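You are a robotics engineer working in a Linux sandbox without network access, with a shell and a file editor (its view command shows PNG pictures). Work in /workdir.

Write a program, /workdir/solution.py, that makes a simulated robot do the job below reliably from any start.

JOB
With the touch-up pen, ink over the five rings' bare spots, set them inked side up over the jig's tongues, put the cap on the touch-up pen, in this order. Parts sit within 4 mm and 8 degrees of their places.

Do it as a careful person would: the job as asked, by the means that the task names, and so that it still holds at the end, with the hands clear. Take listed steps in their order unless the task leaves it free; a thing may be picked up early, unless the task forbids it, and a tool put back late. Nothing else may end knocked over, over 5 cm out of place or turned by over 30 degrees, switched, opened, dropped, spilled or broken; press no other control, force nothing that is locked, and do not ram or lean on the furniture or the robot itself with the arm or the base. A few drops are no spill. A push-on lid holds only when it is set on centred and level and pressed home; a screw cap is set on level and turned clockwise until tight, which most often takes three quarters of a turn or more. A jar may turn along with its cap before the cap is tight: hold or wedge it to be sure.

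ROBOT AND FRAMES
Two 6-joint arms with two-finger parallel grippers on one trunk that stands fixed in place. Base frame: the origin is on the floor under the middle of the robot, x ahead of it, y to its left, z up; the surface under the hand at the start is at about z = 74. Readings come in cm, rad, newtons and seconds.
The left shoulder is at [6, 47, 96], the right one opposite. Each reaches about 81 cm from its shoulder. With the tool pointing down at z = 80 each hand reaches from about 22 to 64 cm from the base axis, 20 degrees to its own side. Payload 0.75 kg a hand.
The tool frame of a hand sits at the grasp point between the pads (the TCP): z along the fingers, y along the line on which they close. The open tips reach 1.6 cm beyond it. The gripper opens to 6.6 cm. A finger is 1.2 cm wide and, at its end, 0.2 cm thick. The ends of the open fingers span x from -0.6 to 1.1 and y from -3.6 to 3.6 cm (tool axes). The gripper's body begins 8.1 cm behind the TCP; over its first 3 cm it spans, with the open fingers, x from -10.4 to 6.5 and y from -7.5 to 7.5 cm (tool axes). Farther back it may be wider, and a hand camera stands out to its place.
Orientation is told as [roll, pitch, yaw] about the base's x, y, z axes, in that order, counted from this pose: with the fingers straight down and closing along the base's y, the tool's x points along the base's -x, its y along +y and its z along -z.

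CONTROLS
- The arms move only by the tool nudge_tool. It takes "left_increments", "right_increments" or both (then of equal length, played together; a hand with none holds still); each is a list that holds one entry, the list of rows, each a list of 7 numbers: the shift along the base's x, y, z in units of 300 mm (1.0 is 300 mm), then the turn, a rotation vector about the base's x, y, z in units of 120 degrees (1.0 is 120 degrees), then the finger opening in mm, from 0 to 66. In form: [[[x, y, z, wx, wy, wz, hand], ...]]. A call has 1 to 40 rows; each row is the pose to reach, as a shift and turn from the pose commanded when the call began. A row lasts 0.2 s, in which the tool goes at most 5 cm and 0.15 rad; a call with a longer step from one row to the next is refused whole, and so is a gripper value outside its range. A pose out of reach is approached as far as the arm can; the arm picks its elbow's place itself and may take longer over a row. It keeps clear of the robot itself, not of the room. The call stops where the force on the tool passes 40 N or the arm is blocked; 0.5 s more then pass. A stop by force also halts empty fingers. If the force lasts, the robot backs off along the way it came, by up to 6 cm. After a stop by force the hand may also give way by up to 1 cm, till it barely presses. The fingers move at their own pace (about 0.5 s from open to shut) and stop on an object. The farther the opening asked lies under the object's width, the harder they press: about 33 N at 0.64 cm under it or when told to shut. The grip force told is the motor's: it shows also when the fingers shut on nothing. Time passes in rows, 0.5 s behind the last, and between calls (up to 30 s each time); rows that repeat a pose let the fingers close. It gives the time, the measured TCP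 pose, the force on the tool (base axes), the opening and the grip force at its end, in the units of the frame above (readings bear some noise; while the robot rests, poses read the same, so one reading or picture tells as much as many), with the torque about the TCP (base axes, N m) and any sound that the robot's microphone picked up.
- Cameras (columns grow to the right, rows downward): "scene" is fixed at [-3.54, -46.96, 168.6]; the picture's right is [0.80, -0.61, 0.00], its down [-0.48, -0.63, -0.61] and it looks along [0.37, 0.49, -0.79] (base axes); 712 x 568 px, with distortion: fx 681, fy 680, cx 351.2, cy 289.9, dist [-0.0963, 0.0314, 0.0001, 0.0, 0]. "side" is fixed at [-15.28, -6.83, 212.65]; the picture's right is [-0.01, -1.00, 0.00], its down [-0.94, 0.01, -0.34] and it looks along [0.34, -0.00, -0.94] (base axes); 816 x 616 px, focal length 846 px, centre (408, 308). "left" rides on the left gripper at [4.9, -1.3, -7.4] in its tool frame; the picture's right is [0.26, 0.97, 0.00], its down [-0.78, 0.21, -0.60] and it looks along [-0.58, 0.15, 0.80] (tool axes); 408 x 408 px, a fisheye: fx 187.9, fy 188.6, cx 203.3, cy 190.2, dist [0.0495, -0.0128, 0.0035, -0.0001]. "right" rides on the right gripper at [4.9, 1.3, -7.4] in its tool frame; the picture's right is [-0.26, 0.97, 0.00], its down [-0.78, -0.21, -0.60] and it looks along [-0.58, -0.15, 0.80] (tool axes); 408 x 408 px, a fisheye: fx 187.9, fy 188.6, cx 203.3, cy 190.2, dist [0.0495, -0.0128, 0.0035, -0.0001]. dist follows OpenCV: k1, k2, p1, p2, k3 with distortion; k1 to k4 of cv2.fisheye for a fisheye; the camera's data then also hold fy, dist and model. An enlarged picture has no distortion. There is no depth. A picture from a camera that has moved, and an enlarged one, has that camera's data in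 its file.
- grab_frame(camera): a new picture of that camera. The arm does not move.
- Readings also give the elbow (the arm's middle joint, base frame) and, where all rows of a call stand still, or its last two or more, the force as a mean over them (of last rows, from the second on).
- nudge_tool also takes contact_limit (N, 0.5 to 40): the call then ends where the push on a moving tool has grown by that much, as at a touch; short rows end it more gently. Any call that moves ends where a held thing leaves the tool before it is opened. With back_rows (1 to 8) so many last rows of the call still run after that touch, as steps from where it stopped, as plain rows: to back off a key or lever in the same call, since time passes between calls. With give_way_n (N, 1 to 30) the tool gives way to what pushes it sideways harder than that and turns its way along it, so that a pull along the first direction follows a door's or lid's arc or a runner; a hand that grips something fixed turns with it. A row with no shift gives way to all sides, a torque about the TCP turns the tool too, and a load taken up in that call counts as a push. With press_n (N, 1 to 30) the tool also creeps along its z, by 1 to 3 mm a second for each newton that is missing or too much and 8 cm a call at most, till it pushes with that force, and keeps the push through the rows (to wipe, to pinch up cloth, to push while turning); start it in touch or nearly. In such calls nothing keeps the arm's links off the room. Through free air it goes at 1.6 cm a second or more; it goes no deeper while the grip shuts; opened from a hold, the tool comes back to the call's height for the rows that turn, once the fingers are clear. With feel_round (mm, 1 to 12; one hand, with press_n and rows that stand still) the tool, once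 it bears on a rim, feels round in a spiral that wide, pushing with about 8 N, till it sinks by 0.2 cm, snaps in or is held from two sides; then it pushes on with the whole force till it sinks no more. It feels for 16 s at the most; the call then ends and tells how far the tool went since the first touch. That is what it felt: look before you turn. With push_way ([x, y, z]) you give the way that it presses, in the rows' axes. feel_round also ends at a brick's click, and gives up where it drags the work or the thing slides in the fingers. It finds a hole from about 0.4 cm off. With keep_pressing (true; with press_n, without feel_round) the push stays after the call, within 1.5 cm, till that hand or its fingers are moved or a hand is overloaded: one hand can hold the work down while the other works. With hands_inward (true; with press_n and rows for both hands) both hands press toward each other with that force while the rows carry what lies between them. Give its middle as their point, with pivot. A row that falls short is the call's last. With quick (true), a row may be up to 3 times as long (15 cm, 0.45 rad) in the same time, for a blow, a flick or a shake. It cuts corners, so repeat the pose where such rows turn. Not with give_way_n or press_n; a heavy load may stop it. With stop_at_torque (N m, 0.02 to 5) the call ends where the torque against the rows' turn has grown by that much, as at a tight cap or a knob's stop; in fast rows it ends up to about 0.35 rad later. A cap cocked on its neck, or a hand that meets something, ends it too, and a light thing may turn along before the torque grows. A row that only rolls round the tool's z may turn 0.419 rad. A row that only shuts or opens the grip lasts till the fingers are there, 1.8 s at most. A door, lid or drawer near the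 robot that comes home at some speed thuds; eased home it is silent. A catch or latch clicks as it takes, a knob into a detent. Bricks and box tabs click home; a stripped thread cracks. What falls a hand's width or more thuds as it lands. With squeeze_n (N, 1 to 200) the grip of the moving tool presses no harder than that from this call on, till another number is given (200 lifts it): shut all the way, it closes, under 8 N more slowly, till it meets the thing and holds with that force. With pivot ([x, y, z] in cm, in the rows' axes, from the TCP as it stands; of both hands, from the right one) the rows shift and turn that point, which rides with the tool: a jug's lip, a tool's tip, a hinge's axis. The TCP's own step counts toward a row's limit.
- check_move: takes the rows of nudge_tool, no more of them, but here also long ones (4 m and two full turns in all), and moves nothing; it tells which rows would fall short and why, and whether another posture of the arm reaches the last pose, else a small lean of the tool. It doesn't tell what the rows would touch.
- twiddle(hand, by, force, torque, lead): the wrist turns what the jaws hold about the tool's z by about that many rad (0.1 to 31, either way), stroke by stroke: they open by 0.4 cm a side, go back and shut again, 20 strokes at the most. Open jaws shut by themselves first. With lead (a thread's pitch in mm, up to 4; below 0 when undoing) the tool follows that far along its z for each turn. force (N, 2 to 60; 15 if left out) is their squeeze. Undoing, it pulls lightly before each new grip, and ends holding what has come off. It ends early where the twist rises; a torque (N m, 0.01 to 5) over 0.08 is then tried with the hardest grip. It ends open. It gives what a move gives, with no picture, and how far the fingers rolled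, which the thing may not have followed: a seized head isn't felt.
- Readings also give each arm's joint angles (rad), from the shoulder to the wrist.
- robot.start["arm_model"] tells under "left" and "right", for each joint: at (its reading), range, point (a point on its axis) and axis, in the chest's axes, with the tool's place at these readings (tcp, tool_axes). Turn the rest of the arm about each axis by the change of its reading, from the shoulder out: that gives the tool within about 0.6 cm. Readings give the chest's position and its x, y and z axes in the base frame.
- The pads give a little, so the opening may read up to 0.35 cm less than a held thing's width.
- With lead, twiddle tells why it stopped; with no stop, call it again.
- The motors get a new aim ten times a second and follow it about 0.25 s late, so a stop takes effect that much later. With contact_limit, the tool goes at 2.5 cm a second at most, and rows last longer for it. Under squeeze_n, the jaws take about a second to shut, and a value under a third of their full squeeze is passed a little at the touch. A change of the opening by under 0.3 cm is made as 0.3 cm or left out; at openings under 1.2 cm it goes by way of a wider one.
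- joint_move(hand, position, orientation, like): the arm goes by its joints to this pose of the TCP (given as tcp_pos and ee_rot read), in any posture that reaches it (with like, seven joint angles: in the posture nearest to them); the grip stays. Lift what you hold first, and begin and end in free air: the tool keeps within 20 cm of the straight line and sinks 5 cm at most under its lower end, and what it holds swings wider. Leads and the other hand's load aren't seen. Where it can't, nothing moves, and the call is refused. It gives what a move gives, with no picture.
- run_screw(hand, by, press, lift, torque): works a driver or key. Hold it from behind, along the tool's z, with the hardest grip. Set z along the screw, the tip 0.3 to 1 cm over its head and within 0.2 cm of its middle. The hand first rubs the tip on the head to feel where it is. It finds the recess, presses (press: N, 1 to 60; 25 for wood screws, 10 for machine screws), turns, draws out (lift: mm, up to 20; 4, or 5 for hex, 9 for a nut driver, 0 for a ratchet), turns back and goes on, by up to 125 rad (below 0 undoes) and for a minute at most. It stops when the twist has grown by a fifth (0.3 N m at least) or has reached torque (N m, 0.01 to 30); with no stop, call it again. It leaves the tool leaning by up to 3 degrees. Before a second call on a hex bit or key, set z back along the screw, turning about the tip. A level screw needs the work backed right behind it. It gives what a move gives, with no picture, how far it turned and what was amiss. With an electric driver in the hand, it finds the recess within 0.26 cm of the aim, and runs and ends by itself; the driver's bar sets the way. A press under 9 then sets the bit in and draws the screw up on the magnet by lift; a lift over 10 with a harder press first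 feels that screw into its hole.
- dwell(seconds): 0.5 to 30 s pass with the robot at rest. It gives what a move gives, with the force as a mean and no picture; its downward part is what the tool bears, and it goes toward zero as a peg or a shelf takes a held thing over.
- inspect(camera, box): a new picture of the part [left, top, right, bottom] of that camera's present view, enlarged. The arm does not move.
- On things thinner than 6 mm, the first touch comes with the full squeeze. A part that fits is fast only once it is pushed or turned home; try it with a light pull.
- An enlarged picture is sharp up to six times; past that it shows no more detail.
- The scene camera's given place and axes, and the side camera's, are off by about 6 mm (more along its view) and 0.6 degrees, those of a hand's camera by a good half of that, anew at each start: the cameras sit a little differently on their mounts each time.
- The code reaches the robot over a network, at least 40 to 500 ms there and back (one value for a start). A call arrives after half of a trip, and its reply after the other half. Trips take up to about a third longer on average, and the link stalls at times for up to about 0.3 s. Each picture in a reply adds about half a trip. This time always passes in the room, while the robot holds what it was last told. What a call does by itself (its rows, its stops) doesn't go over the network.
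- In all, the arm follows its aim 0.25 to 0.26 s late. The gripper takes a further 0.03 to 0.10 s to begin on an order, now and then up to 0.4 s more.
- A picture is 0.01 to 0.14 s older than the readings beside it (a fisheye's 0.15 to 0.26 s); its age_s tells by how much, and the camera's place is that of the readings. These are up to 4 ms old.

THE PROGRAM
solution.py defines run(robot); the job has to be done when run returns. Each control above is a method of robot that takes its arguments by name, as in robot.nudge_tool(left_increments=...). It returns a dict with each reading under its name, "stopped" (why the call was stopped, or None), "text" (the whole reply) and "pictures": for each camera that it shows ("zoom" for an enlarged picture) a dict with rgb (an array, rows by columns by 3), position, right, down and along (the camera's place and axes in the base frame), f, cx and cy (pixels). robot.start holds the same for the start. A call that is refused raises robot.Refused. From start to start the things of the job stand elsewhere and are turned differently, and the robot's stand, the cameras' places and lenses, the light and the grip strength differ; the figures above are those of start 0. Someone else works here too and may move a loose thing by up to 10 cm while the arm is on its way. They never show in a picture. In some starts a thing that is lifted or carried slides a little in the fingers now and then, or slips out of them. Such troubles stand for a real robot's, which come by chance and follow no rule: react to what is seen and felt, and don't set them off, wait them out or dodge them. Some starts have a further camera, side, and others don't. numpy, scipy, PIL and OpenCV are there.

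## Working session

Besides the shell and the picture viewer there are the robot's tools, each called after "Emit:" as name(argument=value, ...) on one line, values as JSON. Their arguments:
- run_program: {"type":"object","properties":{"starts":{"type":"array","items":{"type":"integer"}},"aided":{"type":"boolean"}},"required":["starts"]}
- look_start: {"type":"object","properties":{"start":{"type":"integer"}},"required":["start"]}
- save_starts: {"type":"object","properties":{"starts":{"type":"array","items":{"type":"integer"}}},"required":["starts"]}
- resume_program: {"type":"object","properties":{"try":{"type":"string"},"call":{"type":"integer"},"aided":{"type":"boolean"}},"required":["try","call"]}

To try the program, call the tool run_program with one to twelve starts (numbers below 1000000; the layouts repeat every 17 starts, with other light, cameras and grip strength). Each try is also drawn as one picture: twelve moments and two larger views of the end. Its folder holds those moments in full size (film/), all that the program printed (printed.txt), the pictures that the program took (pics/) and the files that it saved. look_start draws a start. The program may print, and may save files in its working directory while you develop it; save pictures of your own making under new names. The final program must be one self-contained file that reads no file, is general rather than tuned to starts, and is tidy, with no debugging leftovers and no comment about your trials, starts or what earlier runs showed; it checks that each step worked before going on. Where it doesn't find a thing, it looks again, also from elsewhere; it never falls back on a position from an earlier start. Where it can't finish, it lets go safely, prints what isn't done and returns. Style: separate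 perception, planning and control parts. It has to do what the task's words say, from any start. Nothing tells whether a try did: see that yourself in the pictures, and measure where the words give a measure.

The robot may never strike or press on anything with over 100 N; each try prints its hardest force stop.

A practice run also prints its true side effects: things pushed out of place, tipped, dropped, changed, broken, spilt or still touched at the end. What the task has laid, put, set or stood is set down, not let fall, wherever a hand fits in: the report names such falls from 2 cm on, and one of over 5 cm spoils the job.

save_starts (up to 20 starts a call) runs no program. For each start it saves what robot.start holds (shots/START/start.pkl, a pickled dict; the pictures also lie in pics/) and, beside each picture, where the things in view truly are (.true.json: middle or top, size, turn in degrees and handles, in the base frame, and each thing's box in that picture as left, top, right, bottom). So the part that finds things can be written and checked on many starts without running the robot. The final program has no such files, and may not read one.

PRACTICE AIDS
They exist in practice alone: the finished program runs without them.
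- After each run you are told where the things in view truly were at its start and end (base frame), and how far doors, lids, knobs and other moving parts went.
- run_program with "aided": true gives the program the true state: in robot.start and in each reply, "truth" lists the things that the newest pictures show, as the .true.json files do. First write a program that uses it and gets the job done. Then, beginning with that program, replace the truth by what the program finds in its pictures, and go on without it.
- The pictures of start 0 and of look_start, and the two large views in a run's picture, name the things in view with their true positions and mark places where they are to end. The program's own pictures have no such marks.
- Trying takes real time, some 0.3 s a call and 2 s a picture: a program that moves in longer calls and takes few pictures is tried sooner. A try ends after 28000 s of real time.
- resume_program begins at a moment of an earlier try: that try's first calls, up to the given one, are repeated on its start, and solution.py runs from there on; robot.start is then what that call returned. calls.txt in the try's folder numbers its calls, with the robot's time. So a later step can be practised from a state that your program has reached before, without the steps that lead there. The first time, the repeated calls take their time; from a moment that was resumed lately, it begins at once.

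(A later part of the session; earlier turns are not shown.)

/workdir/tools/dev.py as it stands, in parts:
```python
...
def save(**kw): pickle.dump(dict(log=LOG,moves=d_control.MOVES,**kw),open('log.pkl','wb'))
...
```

Emit:
run_program(starts=[3,4,8,10], aided=true)

```text
start 3: the program ran to its end; ended at 952 s after 831 calls; force stops 0; side effects: none; picture: runs/056_start3/film.png
truly, at the start (base frame, cm): touch-up pen middle [47.0, -24.5, 81.7], turned -71.0 degrees; drying jig middle [58.4, 9.0, 75.5], turned -90.0 degrees; coated ring middle [37.8, 25.2, 74.2], turned -122.0 degrees; coated ring middle [42.5, 38.6, 74.2], turned -178.0 degrees; coated ring middle [40.8, 8.9, 74.2], turned 122.0 degrees; coated ring middle [46.3, 19.4, 74.2], turned -150.0 degrees; coated ring middle [37.3, -11.0, 74.2], turned 162.0 degrees; pen cap middle [45.1, -18.6, 76.5], turned -71.0 degrees; pen holder middle [46.1, -21.3, 77.3], turned -71.0 degrees; drying leaflet middle [79.6, 21.3, 87.3], turned -97.0 degrees
truly, at the end (base frame, cm): touch-up pen middle [46.9, -24.4, 82.6], turned -74.0 degrees; drying jig middle [58.4, 9.0, 75.5], turned -90.0 degrees; coated ring middle [58.7, 24.1, 76.0], turned -90.0 degrees; coated ring middle [58.7, 16.5, 76.0], turned -90.0 degrees; coated ring middle [58.6, 8.9, 76.0], turned -90.0 degrees; coated ring middle [58.7, 1.4, 76.0], turned -91.0 degrees; coated ring middle [58.6, -6.2, 76.0], turned -89.0 degrees; ring bundle middle [54.6, -59.0, 76.1], turned -75.0 degrees; tray left front ear middle [43.5, -77.2, 74.1], turned to 0.0 degrees (shut 90.0, open 0.0); tray left inner wall middle [52.6, -71.7, 74.1], turned to 0.0 degrees (shut 90.0, open 0.0); pen cap middle [46.9, -24.4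, 76.7], turned -76.0 degrees; pen holder middle [46.0, -21.4, 77.3], turned -73.0 degrees; tray left wall top middle [52.6, -74.5, 74.1], turned to 0.0 degrees (shut 90.0, open 0.0)
truly, parts that move: tray left front ear turns from 90 (shut) to 0 (open) degrees: 0 at the start, 0 to 0 on the way, 0 at the end; tray left inner wall turns from 90 (shut) to 0 (open) degrees: 0 at the start, 0 to 0 on the way, 0 at the end; tray left wall top turns from 90 (shut) to 0 (open) degrees: 0 at the start, 0 to 0 on the way, 0 at the end
Trying again: a ring did not go down over its tongue.
Done.

start 4: the program ran to its end; ended at 1123 s after 1003 calls; force stops 0; side effects: none; picture: runs/056_start4/film.png
truly, at the start (base frame, cm): touch-up pen middle [47.7, -17.9, 81.7], turned -88.0 degrees; drying jig middle [58.3, 9.0, 75.5], turned -90.0 degrees; coated ring middle [39.8, 23.6, 74.2], turned -165.0 degrees; coated ring middle [43.2, 32.1, 74.2], turned -41.0 degrees; coated ring middle [62.2, -17.6, 74.2], turned 123.0 degrees; coated ring middle [48.5, 21.1, 74.2], turned 46.0 degrees; coated ring middle [37.6, -26.3, 74.2], turned -109.0 degrees; pen cap middle [47.6, -11.8, 76.5], turned -88.0 degrees; pen holder middle [47.7, -14.6, 77.3], turned -88.0 degrees
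truly, at the end (base frame, cm): touch-up pen middle [48.1, -17.8, 82.6], turned -73.0 degrees; drying jig middle [58.3, 9.0, 75.5], turned -90.0 degrees; coated ring middle [58.6, 24.2, 76.0], turned -90.0 degrees; coated ring middle [58.6, 16.6, 76.0], turned -90.0 degrees; coated ring middle [58.6, 9.0, 76.0], turned -90.0 degrees; coated ring middle [58.7, 1.4, 76.0], turned -88.0 degrees; coated ring middle [58.6, -6.2, 76.0], turned -89.0 degrees; ring bundle middle [54.7, -59.0, 76.1], turned -75.0 degrees; tray left front ear middle [43.5, -77.2, 74.1], turned to 0.0 degrees (shut 90.0, open 0.0)
truly, parts that move: tray left front ear turns from 90 (shut) to 0 (open) degrees: 0 at the start, 0 to 0 on the way, 0 at the end; tray left inner wall turns from 90 (shut) to 0 (open) degrees: 0 at the start, 0 to 0 on the way, 0 at the end; tray left wall top turns from 90 (shut) to 0 (open) degrees: 0 at the start, 0 to 0 on the way, 0 at the end
Trying again: a ring did not go down over its tongue.
Done.

start 8: the program ran to its end; ended at 850 s after 773 calls; force stops 0; side effects: none; picture: runs/056_start8/film.png
truly, at the start (base frame, cm): touch-up pen middle [25.8, -18.6, 81.7], turned -90.0 degrees; drying jig middle [43.4, 14.0, 75.5], turned -90.0 degrees; coated ring middle [30.7, 39.4, 74.2], turned -125.0 degrees; coated ring middle [28.7, 32.6, 74.2], turned -2.0 degrees; coated ring middle [27.8, 14.7, 74.2], turned -93.0 degrees; coated ring middle [43.7, -16.9, 74.2], turned -144.0 degrees; coated ring middle [25.8, 1.1, 74.2], turned -172.0 degrees; pen cap middle [26.0, -12.4, 76.5], turned -90.0 degrees; pen holder middle [26.0, -15.3, 77.3], turned -90.0 degrees; drying leaflet middle [64.7, 11.7, 87.3], turned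 -75.0 degrees
truly, at the end (base frame, cm): touch-up pen middle [26.0, -18.3, 82.6], turned -114.0 degrees; drying jig middle [43.4, 14.0, 75.5], turned -90.0 degrees; coated ring middle [43.7, 29.2, 76.0], turned -89.0 degrees; coated ring middle [43.7, 21.5, 76.0], turned -90.0 degrees; coated ring middle [43.7, 14.0, 76.0], turned -90.0 degrees; coated ring middle [43.6, 6.4, 76.0], turned -89.0 degrees; coated ring middle [43.6, -1.2, 76.0], turned -90.0 degrees; ring bundle middle [39.6, -54.0, 76.1], turned -75.0 degrees; tray left inner wall middle [37.6, -66.7, 74.1], turned to 0.0 degrees (shut 90.0, open 0.0); tray left wall top middle [37.6, -69.5, 74.1], turned to 0.0 degrees (shut 90.0, open 0.0); tray left front ear middle [28.5, -72.2, 74.1], turned to 0.0 degrees (shut 90.0, open 0.0); tray left outer wall middle [37.6, -72.3, 74.1], turned to 0.0 degrees (shut 90.0, open 0.0); raw slider middle [28.9, 84.5, 76.5], turned -90.0 degrees; raw rectangle ring middle [33.2, 84.5, 76.5], turned -90.0 degrees; raw d-ring middle [37.5, 84.5, 76.6], turned -90.0 degrees; pen cap middle [26.1, -18.3, 76.6], turned -85.0 degrees
truly, parts that move: tray left inner wall turns from 90 (shut) to 0 (open) degrees: 0 at the start, 0 to 0 on the way, 0 at the end; tray left wall top turns from 90 (shut) to 0 (open) degrees: 0 at the start, 0 to 0 on the way, 0 at the end; tray left front ear turns from 90 (shut) to 0 (open) degrees: 0 at the start, 0 to 0 on the way, 0 at the end; tray left outer wall turns from 90 (shut) to 0 (open) degrees: 0 at the start, 0 to 0 on the way, 0 at the end; tray left back ear turns from 90 (shut) to 0 (open) degrees: 0 at the start, 0 to 0 on the way, 0 at the end; tray front wall turns from 90 (shut) to 0 (open) degrees: 0 at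 the start, 0 to 0 on the way, 0 at the end
Done.

start 10: the program ran to its end; ended at 1049 s after 848 calls; force stops 0; side effects: none; picture: runs/056_start10/film.png
truly, at the start (base frame, cm): touch-up pen middle [42.2, -25.1, 81.7], turned -81.0 degrees; drying jig middle [48.4, 14.0, 75.5], turned -90.0 degrees; coated ring middle [34.1, 3.7, 74.2], turned 169.0 degrees; coated ring middle [38.0, 38.8, 74.2], turned 90.0 degrees; coated ring middle [30.3, -9.1, 74.2], turned 121.0 degrees; coated ring middle [39.6, -5.5, 74.2], turned 42.0 degrees; coated ring middle [29.7, 21.6, 74.2], turned 126.0 degrees; pen cap middle [41.3, -19.0, 76.5], turned -81.0 degrees; pen holder middle [41.8, -21.9, 77.3], turned -81.0 degrees; ring bundle middle [44.6, -54.0, 76.1], turned -75.0 degrees; lot basket middle [74.6, -28.0, 77.5], turned -86.0 degrees
truly, at the end (base frame, cm): touch-up pen middle [42.6, -25.2, 82.6], turned -76.0 degrees; drying jig middle [48.4, 14.0, 75.5], turned -90.0 degrees; coated ring middle [48.7, 29.1, 76.0], turned -90.0 degrees; coated ring middle [48.6, 21.6, 76.0], turned -90.0 degrees; coated ring middle [48.7, 13.9, 76.0], turned -90.0 degrees; coated ring middle [48.7, 6.4, 76.0], turned -90.0 degrees; coated ring middle [48.6, -1.2, 76.0], turned -90.0 degrees; ring bundle middle [44.6, -54.0, 76.1], turned -75.0 degrees; tray left inner wall middle [42.6, -66.7, 74.1], turned to 0.0 degrees (shut 90.0, open 0.0); tray left front ear middle [33.5, -72.2, 74.1], turned to 0.0 degrees (shut 90.0, open 0.0); tray left wall top middle [42.6, -69.5, 74.1], turned to 0.0 degrees (shut 90.0, open 0.0); tray left outer wall middle [42.6, -72.3, 74.1], turned to 0.0 degrees (shut 90.0, open 0.0); pen cap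 middle [42.6, -25.2, 76.6], turned -77.0 degrees; pen holder middle [41.9, -22.1, 77.3], turned -79.0 degrees; tray left back ear middle [51.6, -72.2, 74.1], turned to 0.0 degrees (shut 90.0, open 0.0); raw slider middle [33.9, 84.5, 76.5], turned -90.0 degrees
truly, parts that move: tray left inner wall turns from 90 (shut) to 0 (open) degrees: 0 at the start, 0 to 0 on the way, 0 at the end; tray left front ear turns from 90 (shut) to 0 (open) degrees: 0 at the start, 0 to 0 on the way, 0 at the end; tray left wall top turns from 90 (shut) to 0 (open) degrees: 0 at the start, 0 to 0 on the way, 0 at the end; tray left outer wall turns from 90 (shut) to 0 (open) degrees: 0 at the start, 0 to 0 on the way, 0 at the end; tray left back ear turns from 90 (shut) to 0 (open) degrees: 0 at the start, 0 to 0 on the way, 0 at the end; tray front wall turns from 90 (shut) to 0 (open) degrees: 0 at the start, 0 to 0 on the way, 0 at the end
Trying again: a ring did not go down over its tongue.
Done.
```

View /workdir/runs/056_start3/film.png

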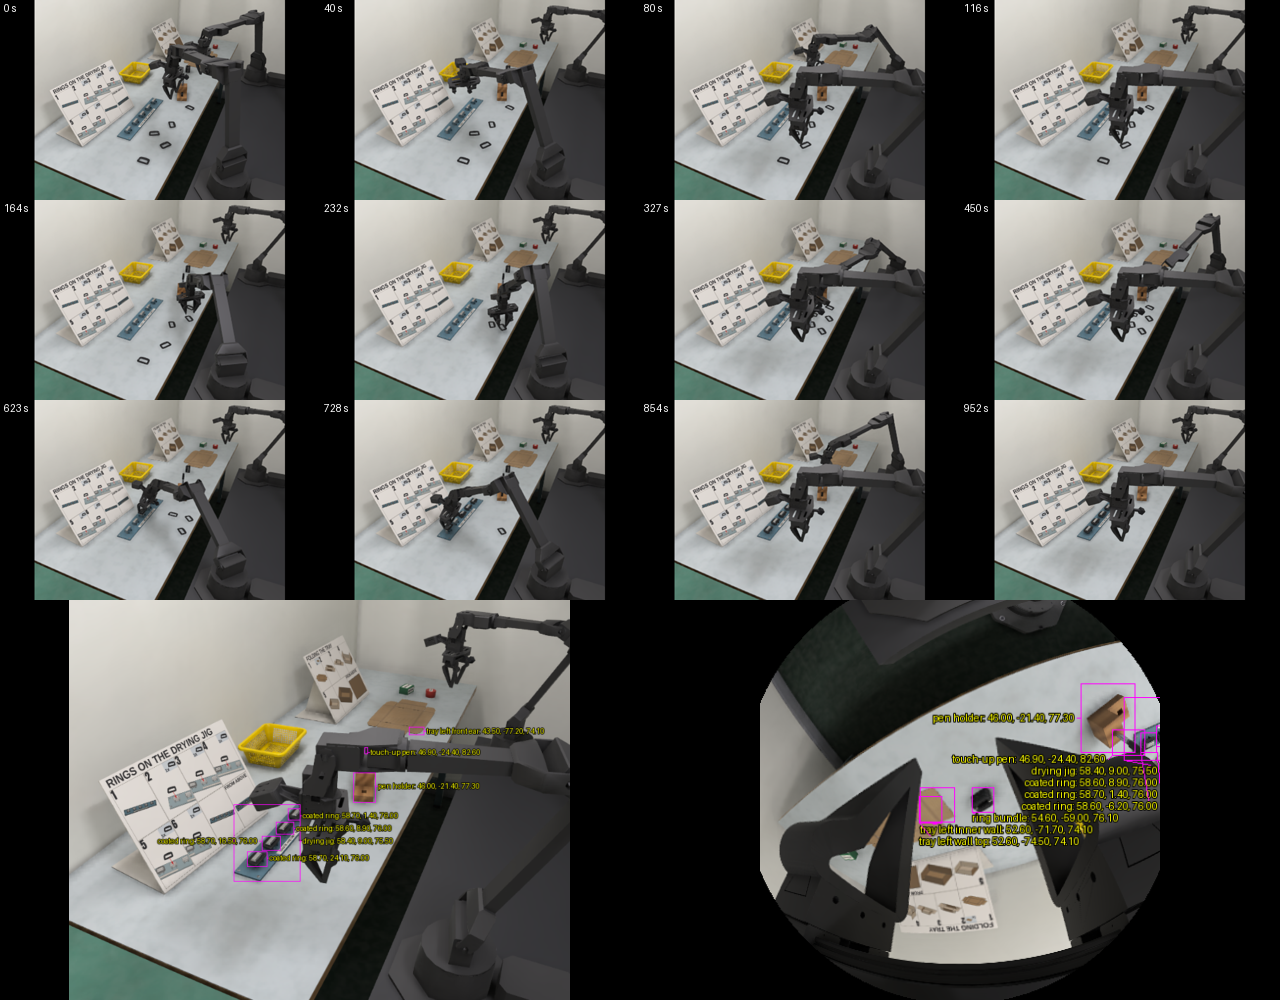

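```bash
cd /workdir; for s in 3 4 10; do echo == $s; grep -B34 -A3 'TROUBLE' runs/056_start$s/notes.txt | grep -vE 'lying|eased' | cut -c1-150 | tail -30; done
```

```text
== 3
  plan 1 left 6 None
      low [ 1.  -0.6  8.3] 0.6 [-0.1 -0.1  0.1]
      low [ 0.7 -0.3  7.4] 1.6 [ 0.  -0.   0.1]
      low [ 1.3 -0.9  7.2] 0.9 [-0.2 -0.2  0.1]
      low [-2.5  2.3  4.9] 0.7 [0.7 0.8 0.1]
      low [-1.3  0.8  4.5] 3.6 [0.3 0.5 0.3]
  pinch [-1.3  0.8  0.5] [-2.6  4.4  3.6]
  held 1.00 102 [ 1.  -0.8 -0.   0.1  0.2 -0.3] 3.39
STEP deliver t 762.8 look 123 call 650
  held 0.83 84 [-0.2  0.1 -0.4  0.1 -0.2  0.2] 3.39
  seat 0.99 148 [-0.8  1.7 -0.2  0.  -0.   0. ]
      low [-1.4 -0.3  6.3] 1.1 [ 0.1  0.2 -0.1]
      low [-1.2 -0.3  4. ] 1.1 [ 0.1  0.2 -0.1]
      low [-1.5  0.8 -0.1] 0.8 [ 0.1  0.4 -0.1]
  held 0.94 93 [-0.   0.1 -0.1  0.1  0.1  0.1] 3.39
  seat 0.98 125 [-0.6  0.8 -0.1 -0.  -0.   0. ]
      low [ 0.7 -0.8 20.9] 0.9 [-0.1 -0.1  0. ]
      low [ 0.3 -0.6 20.8] 1.4 [-0.1  0.   0.1]
      low [-0.7 -0.2 18.1] 0.7 [0.1 0.3 0. ]
      low [-0.7 -0.2 18.1] 0.9 [0.1 0.3 0. ]
      low [-1.2  0.  15.1] 0.2 [0.2 0.6 0. ]
      low [ 0.1 -0.2 14.6] 1.8 [0.1 0.2 0.1]
      low [ 0.5 -0.4 14.7] 2.3 [0.1 0.1 0.1]
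      low [ 0.9 -0.5 14.7] 4.5 [0.  0.  0.2]
  held 0.92 94 [ 0.2 -0.2  0.3  0.2 -0.  -0.1] 3.39
  down [ 1.2 -0.7  9.  -1.4 -3.2  0.2] [-2.1  0.9  4.5]
TROUBLE a ring did not go down over its tongue ['deliver', 'seat']
STEP deliver t 788.3 look 126 call 672
  held 0.90 88 [-0.3  0.1  0.2 -0.1  0.1 -0.1] 3.39
  seat 0.94 136 [-0.9  1.1 -0.3  0.  -0.   0. ]
== 4
      low [ 2.   0.4 27.1] 0.5 [-0.  -0.3 -0.4]
      low [ 1.5  0.7 26.1] -0.8 [-0.1 -0.2 -0.3]
      low [ 0.6 -0.7 26.1] -0.1 [-0.4 -0.2 -0.2]
      low [-0.3 -1.6 26.1] 0.1 [-0.3 -0.1 -0.3]
      low [-0.3 -1.6 26.1] 1.0 [-0.3 -0.2 -0.3]
      low [ 0.1  0.5 24.8] 0.2 [-0.1 -0.  -0.1]
      low [ 0.8  0.5 24.8] 1.1 [-0.3  0.  -0.3]
      low [ 0.8  0.6 23.8] 1.7 [-0.1  0.  -0.3]
      low [ 0.6  0.6 23.6] 1.5 [-0.1  0.1 -0.4]
      low [-0.6 -0.2 22.2] 1.0 [ 0.1  0.2 -0.6]
      low [-0.9 -0.8 19.6] 1.8 [ 0.   0.3 -0.7]
      low [ 0.2  0.1 18.7] 2.0 [ 0.   0.3 -0.6]
      low [ 0.5 -0.5 19.1] 1.8 [-0.2  0.2 -0.6]
      low [ 1.  -1.2 19.8] 2.3 [-0.3 -0.1 -0.8]
      low [ 0.7 -1.1 18. ] 2.1 [-0.3  0.2 -0.9]
      low [ 1.  -0.9 18.1] 1.3 [-0.4  0.  -0.7]
      low [ 0.5  0.8 16.1] 3.1 [ 0.3  0.3 -0.8]
      low [ 1.   0.4 17. ] 3.9 [ 0.2  0.2 -0.7]
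      low [ 1.1  0.3 16.6] 3.5 [-0.2  0.2 -0.4]
      low [ 1.4  0.4 17. ] 4.4 [ 0.1  0.1 -0.6]
      low [ 1.6  0.1 16.8] 3.6 [-0.  -0.1 -0.7]
      low [ 2.   1.4 15.2] 4.0 [ 0.2  0.1 -0.7]
      low [ 2.3  1.9 14.3] 6.2 [ 0.4  0.1 -0.6]
      low [ 2.2  1.4 13.8] 5.2 [ 0.1  0.  -0.6]
  held 0.91 71 [-1.9 -0.2  0.6  0.2 -3.3  0.6] 5.09
  down [  0.3   1.2   8.5  -7.1 -12.7  -0.2] [3.9 1.7 5.2]
TROUBLE a ring did not go down over its tongue ['deliver', 'seat']
STEP deliver t 834.1 look 126 call 721
  held 0.97 103 [ 0.6 -0.1 -0.1  0.2  0.4 -0.4] 5.09
  seat 0.69 158 [ 0.1 -0.3  1.7 -0.  -0.  -0. ]
== 10
      low [-0.9 -0.4 10. ] 0.4 [ 0.  0. -0.]
      low [ 0.6 -0.9 10.3] 0.2 [-0.3 -0.1 -0. ]
      low [0.4 1.5 7.5] 0.2 [ 0.4 -0.1 -0.1]
      low [ 1.4 -0.1  6.8] 2.1 [ 0.  -0.4 -0.1]
      low [ 0.5 -1.2  6.9] 1.1 [-0.1 -0.4 -0.2]
      low [ 0.6 -1.5  6.3] 0.3 [-0.3 -0.5 -0.2]
      low [-0.6 -1.2  5.6] 7.7 [-0.3 -0.2 -0.3]
  pinch [-0.6 -1.2  1.6] [0.2 1.2 7.7]
  held 1.00 102 [ 0.4 -0.8 -0.2  0.2 -0.1 -0. ] 3.38
STEP deliver t 513.8 look 87 call 394
  held 0.96 95 [-0.4  0.7 -0.7  0.2 -0.5  0.4] 3.38
  seat 0.88 122 [-1.6  0.   0.2 -0.   0.  -0. ]
      low [-0.5 -0.6  7.2] 1.0 [ 0.2  0.3 -0.1]
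      low [-1.1 -0.   3.8] 0.4 [ 0.3  0.4 -0.1]
      low [-0.7  0.3  1. ] 0.4 [ 0.3  0.4 -0.1]
      low [-0.6  0.2 -0.2] 1.7 [ 0.3  0.4 -0.1]
  held 0.86 86 [-0.3 -0.1 -0.3  0.2 -0.1 -0.6] 3.38
  seat 0.82 121 [-1.3  0.3 -0.3 -0.   0.  -0. ]
      low [ 1.2 -1.8 19.4] -0.3 [-0.6 -0.3  0.1]
      low [-0.6 -0.2 18.9] 0.8 [-0.2  0.1  0.1]
      low [-1.   0.8 16.3] -0.1 [0.1 0.3 0. ]
      low [-0.7  0.6 14.3] 0.9 [0.1 0.3 0. ]
      low [ 0.6 -0.2 13.6] 4.0 [-0.   0.  -0.2]
      low [ 0.8  0.  13.7] 5.3 [ 0.   0.  -0.3]
  held 0.93 79 [ 0.5 -0.5  0.8 -0.1  0.4  0.2] 3.38
  down [ 1.3 -0.5  8.5  0.3  0.1 -0.1] [-4.2  3.3  5.3]
TROUBLE a ring did not go down over its tongue ['deliver', 'seat']
STEP deliver t 541.9 look 90 call 416
  held 0.97 98 [-0.3  0.4 -0.3  1.2 -0.3  0.4] 3.38
  seat 0.85 116 [-0.9  0.6  0.7 -0.   0.   0. ]
```

```bash
cd /workdir; python - <<'E'
from PIL import Image
ims=[Image.open(f'runs/056_start{s}/m.png') for s in (3,4,8,10)]
W=max(i.width for i in ims);H=sum(i.height+6 for i in ims)
o=Image.new('RGB',(W,H),'white');y=0
for i in ims:o.paste(i,(0,y));y+=i.height+6
o.save('/tmp/m.png');print(o.size)
E
```

```text
(960, 664)
```

View /tmp/m.png

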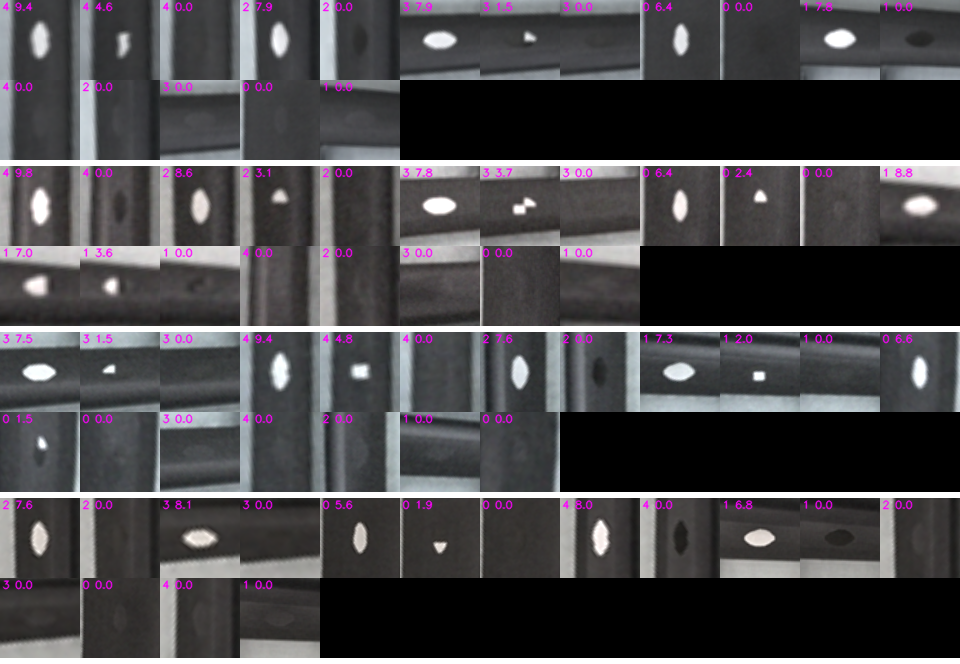

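Emit:
run_program(starts=[11,12,13,14,15,16], aided=true)

```text
start 11: the program ran to its end; ended at 1223 s after 1021 calls; force stops 0; side effects: none; picture: runs/057_start11/film.png
truly, at the start (base frame, cm): touch-up pen middle [37.8, -6.3, 81.7], turned -60.0 degrees; drying jig middle [43.4, 24.0, 75.5], turned -90.0 degrees; coated ring middle [29.3, 30.8, 74.2], turned 21.0 degrees; coated ring middle [32.2, 44.4, 74.2], turned 129.0 degrees; coated ring middle [23.0, 13.7, 74.2], turned 171.0 degrees; coated ring middle [31.0, 15.4, 74.2], turned -158.0 degrees; coated ring middle [48.4, -16.0, 74.2], turned -161.0 degrees; pen cap middle [34.8, -0.9, 76.5], turned -60.0 degrees; pen holder middle [36.2, -3.4, 77.3], turned -60.0 degrees; drying leaflet middle [67.5, 22.9, 87.3], turned -84.0 degrees; lot basket middle [69.6, -18.0, 77.5], turned -86.0 degrees
truly, at the end (base frame, cm): touch-up pen middle [37.8, -6.1, 82.6], turned -60.0 degrees; drying jig middle [43.4, 24.0, 75.5], turned -90.0 degrees; coated ring middle [43.6, 39.2, 76.0], turned -90.0 degrees; coated ring middle [43.7, 31.6, 76.0], turned -89.0 degrees; coated ring middle [43.6, 24.0, 76.0], turned -90.0 degrees; coated ring middle [43.7, 16.4, 76.0], turned -89.0 degrees; coated ring middle [43.6, 8.8, 76.0], turned -89.0 degrees; ring bundle middle [39.7, -44.0, 76.1], turned -75.0 degrees; tray left inner wall middle [37.6, -56.7, 74.1], turned to 0.0 degrees (shut 90.0, open 0.0); tray left front ear middle [28.5, -62.2, 74.1], turned to 0.0 degrees (shut 90.0, open 0.0); tray left wall top middle [37.6, -59.5, 74.1], turned to 0.0 degrees (shut 90.0, open 0.0); tray left outer wall middle [37.6, -62.3, 74.1], turned to 0.0 degrees (shut 90.0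, open 0.0); tray left back ear middle [46.7, -62.2, 74.1], turned to 0.0 degrees (shut 90.0, open 0.0); tray front wall middle [28.4, -75.0, 74.1], turned to 0.0 degrees (shut 90.0, open 0.0); tray middle [37.6, -75.0, 74.1], turned -90.0 degrees; tray back wall middle [46.8, -75.0, 74.1], turned to -0.0 degrees (shut 90.0, open 0.0)
truly, parts that move: tray left inner wall turns from 90 (shut) to 0 (open) degrees: 0 at the start, 0 to 0 on the way, 0 at the end; tray left front ear turns from 90 (shut) to 0 (open) degrees: 0 at the start, 0 to 0 on the way, 0 at the end; tray left wall top turns from 90 (shut) to 0 (open) degrees: 0 at the start, 0 to 0 on the way, 0 at the end; tray left outer wall turns from 90 (shut) to 0 (open) degrees: 0 at the start, 0 to 0 on the way, 0 at the end; tray left back ear turns from 90 (shut) to 0 (open) degrees: 0 at the start, 0 to 0 on the way, 0 at the end; tray front wall turns from 90 (shut) to 0 (open) degrees: 0 at the start, 0 to 0 on the way, 0 at the end; tray back wall turns from 90 (shut) to 0 (open) degrees: -0 at the start, -0 to -0 on the way, -0 at the end
Trying again: the pen does not reach a ring.
Trying again: a ring does not rest on its seat.
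Done.

start 12: the program ran to its end; ended at 832 s after 714 calls; force stops 0; side effects: none; picture: runs/057_start12/film.png
truly, at the start (base frame, cm): touch-up pen middle [32.3, -20.3, 81.7], turned -63.0 degrees; drying jig middle [48.4, 14.0, 75.5], turned -90.0 degrees; coated ring middle [34.5, 24.2, 74.2], turned -153.0 degrees; coated ring middle [38.9, 5.2, 74.2], turned 80.0 degrees; coated ring middle [25.0, 19.1, 74.2], turned 94.0 degrees; coated ring middle [31.2, 2.7, 74.2], turned -28.0 degrees; coated ring middle [56.7, -11.4, 74.2], turned -53.0 degrees; pen holder middle [30.9, -17.3, 77.3], turned -63.0 degrees; pen cap middle [29.6, -14.7, 76.5], turned -63.0 degrees; drying leaflet middle [71.0, 22.3, 87.3], turned -78.0 degrees
truly, at the end (base frame, cm): touch-up pen middle [32.3, -19.8, 82.6], turned -35.0 degrees; drying jig middle [48.4, 14.0, 75.5], turned -90.0 degrees; coated ring middle [48.7, 29.2, 76.0], turned -89.0 degrees; coated ring middle [48.7, 21.6, 76.0], turned -90.0 degrees; coated ring middle [48.6, 14.0, 76.0], turned -90.0 degrees; coated ring middle [48.7, 6.4, 76.0], turned -90.0 degrees; coated ring middle [48.6, -1.2, 76.0], turned -90.0 degrees; ring bundle middle [44.7, -54.0, 76.1], turned -75.0 degrees; tray left inner wall middle [42.6, -66.7, 74.1], turned to 0.0 degrees (shut 90.0, open 0.0); tray left front ear middle [33.5, -72.2, 74.1], turned to 0.0 degrees (shut 90.0, open 0.0); tray left wall top middle [42.6, -69.5, 74.1], turned to 0.0 degrees (shut 90.0, open 0.0); tray left outer wall middle [42.6, -72.3, 74.1], turned to 0.0 degrees (shut 90.0, open 0.0); pen cap middle [32.2, -19.9, 76.6], turned -62.0 degrees; tray left back ear middle [51.7, -72.2, 74.1], turned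 to 0.0 degrees (shut 90.0, open 0.0); raw slider middle [33.9, 84.5, 76.5], turned -90.0 degrees; pen holder middle [30.8, -17.1, 77.3], turned -63.0 degrees
truly, parts that move: tray left inner wall turns from 90 (shut) to 0 (open) degrees: 0 at the start, 0 to 0 on the way, 0 at the end; tray left front ear turns from 90 (shut) to 0 (open) degrees: 0 at the start, 0 to 0 on the way, 0 at the end; tray left wall top turns from 90 (shut) to 0 (open) degrees: 0 at the start, 0 to 0 on the way, 0 at the end; tray left outer wall turns from 90 (shut) to 0 (open) degrees: 0 at the start, 0 to 0 on the way, 0 at the end; tray left back ear turns from 90 (shut) to 0 (open) degrees: 0 at the start, 0 to 0 on the way, 0 at the end; tray front wall turns from 90 (shut) to 0 (open) degrees: 0 at the start, 0 to 0 on the way, 0 at the end
Done.

start 13: the program ran to its end; ended at 998 s after 889 calls; force stops 0; side effects: none; picture: runs/057_start13/film.png
truly, at the start (base frame, cm): touch-up pen middle [49.4, -8.2, 81.7], turned -73.0 degrees; drying jig middle [53.4, 24.0, 75.5], turned -90.0 degrees; coated ring middle [44.0, 36.9, 74.2], turned 70.0 degrees; coated ring middle [42.5, 8.8, 74.2], turned -10.0 degrees; coated ring middle [45.6, 16.4, 74.2], turned -68.0 degrees; coated ring middle [33.1, 15.0, 74.2], turned 106.0 degrees; coated ring middle [33.9, 1.4, 74.2], turned -49.0 degrees; pen holder middle [48.6, -5.0, 77.3], turned -73.0 degrees; pen cap middle [47.7, -2.2, 76.5], turned -73.0 degrees; ring bundle middle [49.6, -44.0, 76.1], turned -75.0 degrees
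truly, at the end (base frame, cm): touch-up pen middle [49.3, -8.2, 82.6], turned -83.0 degrees; drying jig middle [53.4, 24.0, 75.5], turned -90.0 degrees; coated ring middle [53.7, 39.2, 76.0], turned -91.0 degrees; coated ring middle [53.7, 31.6, 76.0], turned -90.0 degrees; coated ring middle [53.6, 24.0, 76.0], turned -90.0 degrees; coated ring middle [53.7, 16.4, 76.0], turned -90.0 degrees; coated ring middle [53.7, 8.8, 76.0], turned -90.0 degrees; tray left front ear middle [38.5, -62.2, 74.1], turned to 0.0 degrees (shut 90.0, open 0.0); ring bundle middle [49.6, -44.0, 76.1], turned -75.0 degrees; tray left inner wall middle [47.6, -56.7, 74.1], turned to 0.0 degrees (shut 90.0, open 0.0); tray left wall top middle [47.6, -59.5, 74.1], turned to 0.0 degrees (shut 90.0, open 0.0); tray left outer wall middle [47.6, -62.3, 74.1], turned to 0.0 degrees (shut 90.0, open 0.0); tray front wall middle [38.4, -75.0, 74.1], turned to 0.0 degrees (shut 90.0, open 0.0); tray left back ear middle [56.6, -62.2, 74.1], turned to 0.0 degrees (shut 90.0, open 0.0); tray middle [47.6, -75.0, 74.1], turned -90.0 degrees
truly, parts that move: tray left front ear turns from 90 (shut) to 0 (open) degrees: 0 at the start, 0 to 0 on the way, 0 at the end; tray left inner wall turns from 90 (shut) to 0 (open) degrees: 0 at the start, 0 to 0 on the way, 0 at the end; tray left outer wall turns from 90 (shut) to 0 (open) degrees: 0 at the start, 0 to 0 on the way, 0 at the end; tray front wall turns from 90 (shut) to 0 (open) degrees: 0 at the start, 0 to 0 on the way, 0 at the end; tray left wall top turns from 90 (shut) to 0 (open) degrees: 0 at the start, 0 to 0 on the way, 0 at the end; tray left back ear turns from 90 (shut) to 0 (open) degrees: 0 at the start, 0 to 0 on the way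, 0 at the end
Done.

start 14: the program ran to its end; ended at 1051 s after 844 calls; force stops 0; side effects: none; picture: runs/057_start14/film.png
truly, at the start (base frame, cm): touch-up pen middle [38.0, -17.9, 81.7], turned -108.0 degrees; drying jig middle [53.4, 14.0, 75.5], turned -90.0 degrees; coated ring middle [34.5, 7.0, 74.2], turned 133.0 degrees; coated ring middle [44.3, 48.8, 74.2], turned -6.0 degrees; coated ring middle [44.3, 13.6, 74.2], turned 138.0 degrees; coated ring middle [41.8, -1.2, 74.2], turned 14.0 degrees; coated ring middle [41.3, -28.3, 74.2], turned -47.0 degrees; pen holder middle [39.1, -14.8, 77.3], turned -108.0 degrees; pen cap middle [40.0, -12.1, 76.5], turned -108.0 degrees; drying leaflet middle [70.9, 20.7, 87.3], turned -89.0 degrees
truly, at the end (base frame, cm): touch-up pen middle [38.1, -18.0, 82.6], turned -115.0 degrees; drying jig middle [53.4, 14.0, 75.5], turned -90.0 degrees; coated ring middle [53.7, 29.2, 76.0], turned -90.0 degrees; coated ring middle [53.7, 21.6, 76.0], turned -90.0 degrees; coated ring middle [53.7, 14.0, 76.0], turned -90.0 degrees; coated ring middle [53.7, 6.4, 76.0], turned -90.0 degrees; coated ring middle [53.6, -1.3, 76.0], turned -90.0 degrees; ring bundle middle [49.6, -54.0, 76.1], turned -75.0 degrees; tray left front ear middle [38.5, -72.2, 74.1], turned to 0.0 degrees (shut 90.0, open 0.0); tray left inner wall middle [47.6, -66.7, 74.1], turned to 0.0 degrees (shut 90.0, open 0.0); tray left wall top middle [47.6, -69.5, 74.1], turned to 0.0 degrees (shut 90.0, open 0.0); tray left outer wall middle [47.6, -72.3, 74.1], turned to 0.0 degrees (shut 90.0, open 0.0); pen cap middle [38.1, -18.0, 76.6], turned -115.0 degrees
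truly, parts that move: tray left front ear turns from 90 (shut) to 0 (open) degrees: 0 at the start, 0 to 0 on the way, 0 at the end; tray left inner wall turns from 90 (shut) to 0 (open) degrees: 0 at the start, 0 to 0 on the way, 0 at the end; tray left wall top turns from 90 (shut) to 0 (open) degrees: 0 at the start, 0 to 0 on the way, 0 at the end; tray left outer wall turns from 90 (shut) to 0 (open) degrees: 0 at the start, 0 to 0 on the way, 0 at the end; tray left back ear turns from 90 (shut) to 0 (open) degrees: 0 at the start, 0 to 0 on the way, 0 at the end
Done.

start 15: the program ran to its end; ended at 1038 s after 797 calls; force stops 0; side effects: none; picture: runs/057_start15/film.png
truly, at the start (base frame, cm): touch-up pen middle [37.7, -33.6, 81.7], turned -90.0 degrees; drying jig middle [53.3, -1.0, 75.5], turned -90.0 degrees; coated ring middle [39.9, 5.7, 74.2], turned 176.0 degrees; coated ring middle [32.0, 1.2, 74.2], turned -149.0 degrees; coated ring middle [57.8, 24.5, 74.2], turned -65.0 degrees; coated ring middle [44.0, -4.6, 74.2], turned -92.0 degrees; coated ring middle [42.1, -17.2, 74.2], turned -169.0 degrees; pen holder middle [37.8, -30.3, 77.3], turned -90.0 degrees; pen cap middle [37.8, -27.5, 76.5], turned -90.0 degrees; ring bundle middle [49.6, -69.0, 76.1], turned -75.0 degrees; lot basket middle [79.6, -43.0, 77.5], turned -86.0 degrees
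truly, at the end (base frame, cm): touch-up pen middle [37.8, -33.4, 82.6], turned -92.0 degrees; drying jig middle [53.3, -1.0, 75.5], turned -90.0 degrees; coated ring middle [53.7, 14.2, 76.0], turned -90.0 degrees; coated ring middle [53.6, 6.6, 76.0], turned -89.0 degrees; coated ring middle [53.6, -1.0, 76.0], turned -89.0 degrees; coated ring middle [53.7, -8.6, 76.0], turned -90.0 degrees; coated ring middle [53.7, -16.2, 76.0], turned -90.0 degrees; pen cap middle [37.8, -33.4, 76.6], turned -93.0 degrees; pen holder middle [37.8, -30.3, 77.3], turned -91.0 degrees; ring bundle middle [49.6, -69.0, 76.1], turned -75.0 degrees; casting holder middle [49.6, 69.5, 74.8], turned -90.0 degrees
truly, parts that move: tray left inner wall turns from 90 (shut) to 0 (open) degrees: 0 at the start, 0 to 0 on the way, 0 at the end; tray left wall top turns from 90 (shut) to 0 (open) degrees: 0 at the start, 0 to 0 on the way, 0 at the end; tray left outer wall turns from 90 (shut) to 0 (open) degrees: 0 at the start, 0 to 0 on the way, 0 at the end; tray left back ear turns from 90 (shut) to 0 (open) degrees: 0 at the start, 0 to 0 on the way, 0 at the end; tray left front ear turns from 90 (shut) to 0 (open) degrees: 0 at the start, 0 to 0 on the way, 0 at the end
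Done.

start 16: the program ran to its end; ended at 1340 s after 986 calls; force stops 0; side effects: none; picture: runs/057_start16/film.png
truly, at the start (base frame, cm): touch-up pen middle [48.2, -31.7, 81.7], turned -67.0 degrees; drying jig middle [53.3, -1.0, 75.5], turned -90.0 degrees; coated ring middle [45.9, 29.0, 74.2], turned -78.0 degrees; coated ring middle [33.0, -15.5, 74.2], turned 16.0 degrees; coated ring middle [38.0, -3.4, 74.2], turned 112.0 degrees; coated ring middle [40.7, 13.3, 74.2], turned 111.0 degrees; coated ring middle [37.2, -36.7, 74.2], turned -99.0 degrees; pen cap middle [45.9, -26.0, 76.5], turned -67.0 degrees; pen holder middle [47.0, -28.7, 77.3], turned -67.0 degrees
truly, at the end (base frame, cm): touch-up pen middle [48.2, -31.4, 82.6], turned -74.0 degrees; drying jig middle [53.3, -1.0, 75.5], turned -90.0 degrees; coated ring middle [53.7, 14.2, 76.0], turned -90.0 degrees; coated ring middle [53.7, 6.6, 76.0], turned -91.0 degrees; coated ring middle [53.7, -1.0, 76.0], turned -90.0 degrees; coated ring middle [53.7, -8.6, 76.0], turned -90.0 degrees; coated ring middle [53.7, -16.2, 76.0], turned -90.0 degrees; raw rectangle ring middle [43.2, 69.5, 76.5], turned -90.0 degrees; raw d-ring middle [47.5, 69.5, 76.6], turned -90.0 degrees; ring bundle middle [49.6, -69.0, 76.1], turned -75.0 degrees; pen cap middle [48.2, -31.4, 76.6], turned -68.0 degrees; pen holder middle [47.0, -28.6, 77.3], turned -66.0 degrees; casting holder middle [49.6, 69.5, 74.8], turned -90.0 degrees; raw rectangle ring middle [51.8, 69.5, 76.5], turned -90.0 degrees; raw slider middle [56.1, 69.5, 76.5], turned -90.0 degrees
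truly, parts that move: tray left inner wall turns from 90 (shut) to 0 (open) degrees: 0 at the start, 0 to 0 on the way, 0 at the end; tray left wall top turns from 90 (shut) to 0 (open) degrees: 0 at the start, 0 to 0 on the way, 0 at the end; tray left outer wall turns from 90 (shut) to 0 (open) degrees: 0 at the start, 0 to 0 on the way, 0 at the end
Trying again: a ring is not where it was.
Done.
```

```bash
cd /workdir; for s in 11 16; do echo == $s; grep -E 'STEP|TROUBLE|plan|FORCE|SHORT' runs/057_start$s/notes.txt | cut -c1-110 | tr '\n' ';' | sed 's/STEP //g; s/ look / L/g; s/ call / c/g'; echo; done; grep -B12 -A6 'TROUBLE a ring does not rest' runs/057_start11/notes.txt | cut -c1-140; grep -B4 -A6 'TROUBLE' runs/057_start16/notes.txt | cut -c1-140
```

```text
== 11
survey t 0.0 L0 c0;stage 4 t 138.8 L28 c61;stage 2 t 138.8 L28 c61;stage 3 t 138.8 L28 c61;stage 0 t 138.8 L28 c61;  plan 0 left 18 [28.55  5.71];deliver t 158.9 L31 c78;stage 1 t 176.5 L33 c89;  plan 1 left 6 [25.37 -0.27];deliver t 200.5 L36 c105;take_to_ink t 218.6 L38 c118;ink 4 t 244.5 L41 c129;ink 2 t 282.1 L51 c170;ink 3 t 344.3 L59 c234;ink 0 t 400.4 L67 c295;ink 1 t 431.1 L72 c327;ink 4 t 525.5 L88 c431;ink 2 t 534.8 L90 c437;ink 3 t 543.4 L92 c442;TROUBLE the pen does not reach a ring ['ink'];stage 3 t 546.0 L92 c444;stage 3 t 602.3 L97 c503;  plan 3 left 6 [25.31 -9.27];deliver t 630.8 L100 c520;take_to_ink t 646.2 L102 c530;ink 0 t 671.8 L105 c539;ink 1 t 678.5 L107 c544;ink 3 t 685.2 L109 c549;put_back t 691.7 L111 c554;fetch 4 t 746.0 L116 c611;  plan 4 right 9 None;deliver t 767.7 L119 c630;TROUBLE a ring does not rest on its seat ['deliver', 'seat'];take_down 4 t 813.6 L123 c675;find_ring_again 4 t 854.8 L124 c704;fetch 2 t 859.8 L125 c707;  plan 2 left 20 None;deliver t 879.7 L128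 c723;fetch 0 t 908.7 L132 c750;  plan 0 left 19 None;deliver t 929.5 L135 c768;fetch 1 t 956.6 L139 c793;  plan 1 left 20 None;deliver t 975.8 L142 c808;fetch 3 t 1009.7 L146 c839;  plan 3 left 6 None;deliver t 1045.1 L149 c869;check_seat 4 t 1073.5 L153 c895;check_seat 2 t 1080.2 L154 c898;check_seat 0 t 1084.3 L155 c900;check_seat 1 t 1088.0 L156 c902;check_seat 3 t 1090.5 L157 c904;take_to_cap t 1094.4 L158 c906;cap t 1116.8 L161 c916;put_back t 1156.7 L166 c957;
== 16
survey t 0.0 L0 c0;stage 4 t 192.9 L37 c80;stage 2 t 192.9 L37 c80;stage 3 t 192.9 L37 c80;  plan 3 left 7 [29.66  2.06];TROUBLE a ring is not where it was ['stage', 'fetch', 'pick', 'sight_lying'];find_ring_again 3 t 209.1 L38 c85;stage 0 t 215.7 L40 c89;  plan 0 left 19 [29.66  2.06];deliver t 240.1 L43 c107;stage 1 t 257.4 L45 c119;stage 3 t 257.4 L45 c119;take_to_ink t 257.4 L45 c119;ink 4 t 292.2 L48 c141;ink 2 t 440.5 L74 c286;ink 0 t 466.2 L79 c307;ink 1 t 529.5 L90 c366;ink 3 t 556.0 L95 c387;ink 4 t 592.5 L100 c418;ink 2 t 605.1 L102 c424;ink 0 t 616.2 L104 c430;ink 1 t 622.9 L106 c435;ink 3 t 631.1 L108 c440;put_back t 641.3 L110 c445;fetch 4 t 713.0 L115 c511;  plan 4 right 7 None;deliver t 732.2 L118 c527;fetch 2 t 773.6 L122 c561;  plan 2 right 19 [39.09 -0.93];deliver t 794.5 L125 c578;fetch 2 t 810.4 L127 c590;  plan 2 right 4 None;deliver t 834.8 L130 c609;fetch 0 t 871.3 L134 c639;  plan 0 left 19 None;deliver t 901.6 L137 c656;fetch 1 t 943.5 L141 c694;  plan 1 right 1 [39.1  -9.93];deliver t 974.4 L144 c713;fetch 1 t 995.5 L146 c728;  plan 1 left 3 None;deliver t 1024.9 L149 c745;fetch 3 t 1057.8 L153 c774;  plan 3 left 13 [39.08  5.07];deliver t 1076.6 L156 c789;fetch 3 t 1098.2 L158 c806;  plan 3 right 2 None;deliver t 1133.4 L161 c828;check_seat 4 t 1168.1 L165 c859;check_seat 2 t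 1171.9 L166 c861;check_seat 0 t 1174.8 L167 c863;check_seat 1 t 1188.5 L168 c866;check_seat 3 t 1191.3 L169 c868;take_to_cap t 1205.0 L170 c871;cap t 1222.1 L173 c879;put_back t 1271.0 L178 c924;
      low [ 1.1  0.9 14.6] 2.8 [-0.2  0.1 -0. ]
      low [ 0.8  0.4 11.5] 4.2 [-0.1  0.1 -0.3]
      low [ 0.8  0.4 11.5] 4.0 [-0.1  0.1 -0.3]
      low [ 0.3  0.5 10.3] 3.1 [-0.1  0.3 -0.1]
      low [ 0.6  0.9 11. ] 3.6 [-0.1  0.2 -0.1]
      low [0.2 0.7 9.8] 3.6 [-0.   0.3 -0.2]
      low [0.2 0.7 9.8] 4.1 [-0.1  0.3 -0.1]
      low [0.2 0.7 9.8] 4.3 [-0.1  0.3 -0.1]
      low [0.2 0.7 9.8] 4.9 [-0.1  0.1  0.1]
  held 0.94 75 [-0.  -0.1  0.6 11.2 -0.5  0.6] 3.38
  down [ 0.2  0.6  4.5 13.4 -2.6  0.7] [4.6 6.1 4.9]
  sits 0.95 74 [ 0.2  0.5  4.1 13.5 -0.   1.2]
TROUBLE a ring does not rest on its seat ['deliver', 'seat']
STEP take_down 4 t 813.6 look 123 call 675
  lying 1.00 80 [-1.7 -1.5 -0.3  0.1 -0.1 -0. ]
      low [ 0.5  0.2 14.3] 0.8 [ 0.2 -0.1 -0.1]
      low [ 0.9 -0.3 14.3] 1.1 [ 0.1 -0.2  0.1]
      low [ 1.2 -0.6 14.3] 1.3 [-0.  -0.3  0.1]
      low [ 0.3 -0.7 13.8] 1.6 [-0.  -0.   0.1]
STEP stage 2 t 192.9 look 37 call 80
STEP stage 3 t 192.9 look 37 call 80
  plan 3 left 7 [29.66  2.06]
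  lying 0.18 22 [ 3.9 -4.9  0.2 -0.   0.   0.3]
TROUBLE a ring is not where it was ['stage', 'fetch', 'pick', 'sight_lying']
STEP find_ring_again 3 t 209.1 look 38 call 85
  perched [(1.0, np.float64(0.63), 2)]
STEP stage 0 t 215.7 look 40 call 89
  plan 0 left 19 [29.66  2.06]
  lying 1.00 124 [ 0.5 -0.4  1.   0.  -0.   0. ]
  lying 1.00 124 [-0.6 -0.2 -0.4  0.   0.  -0. ]
```

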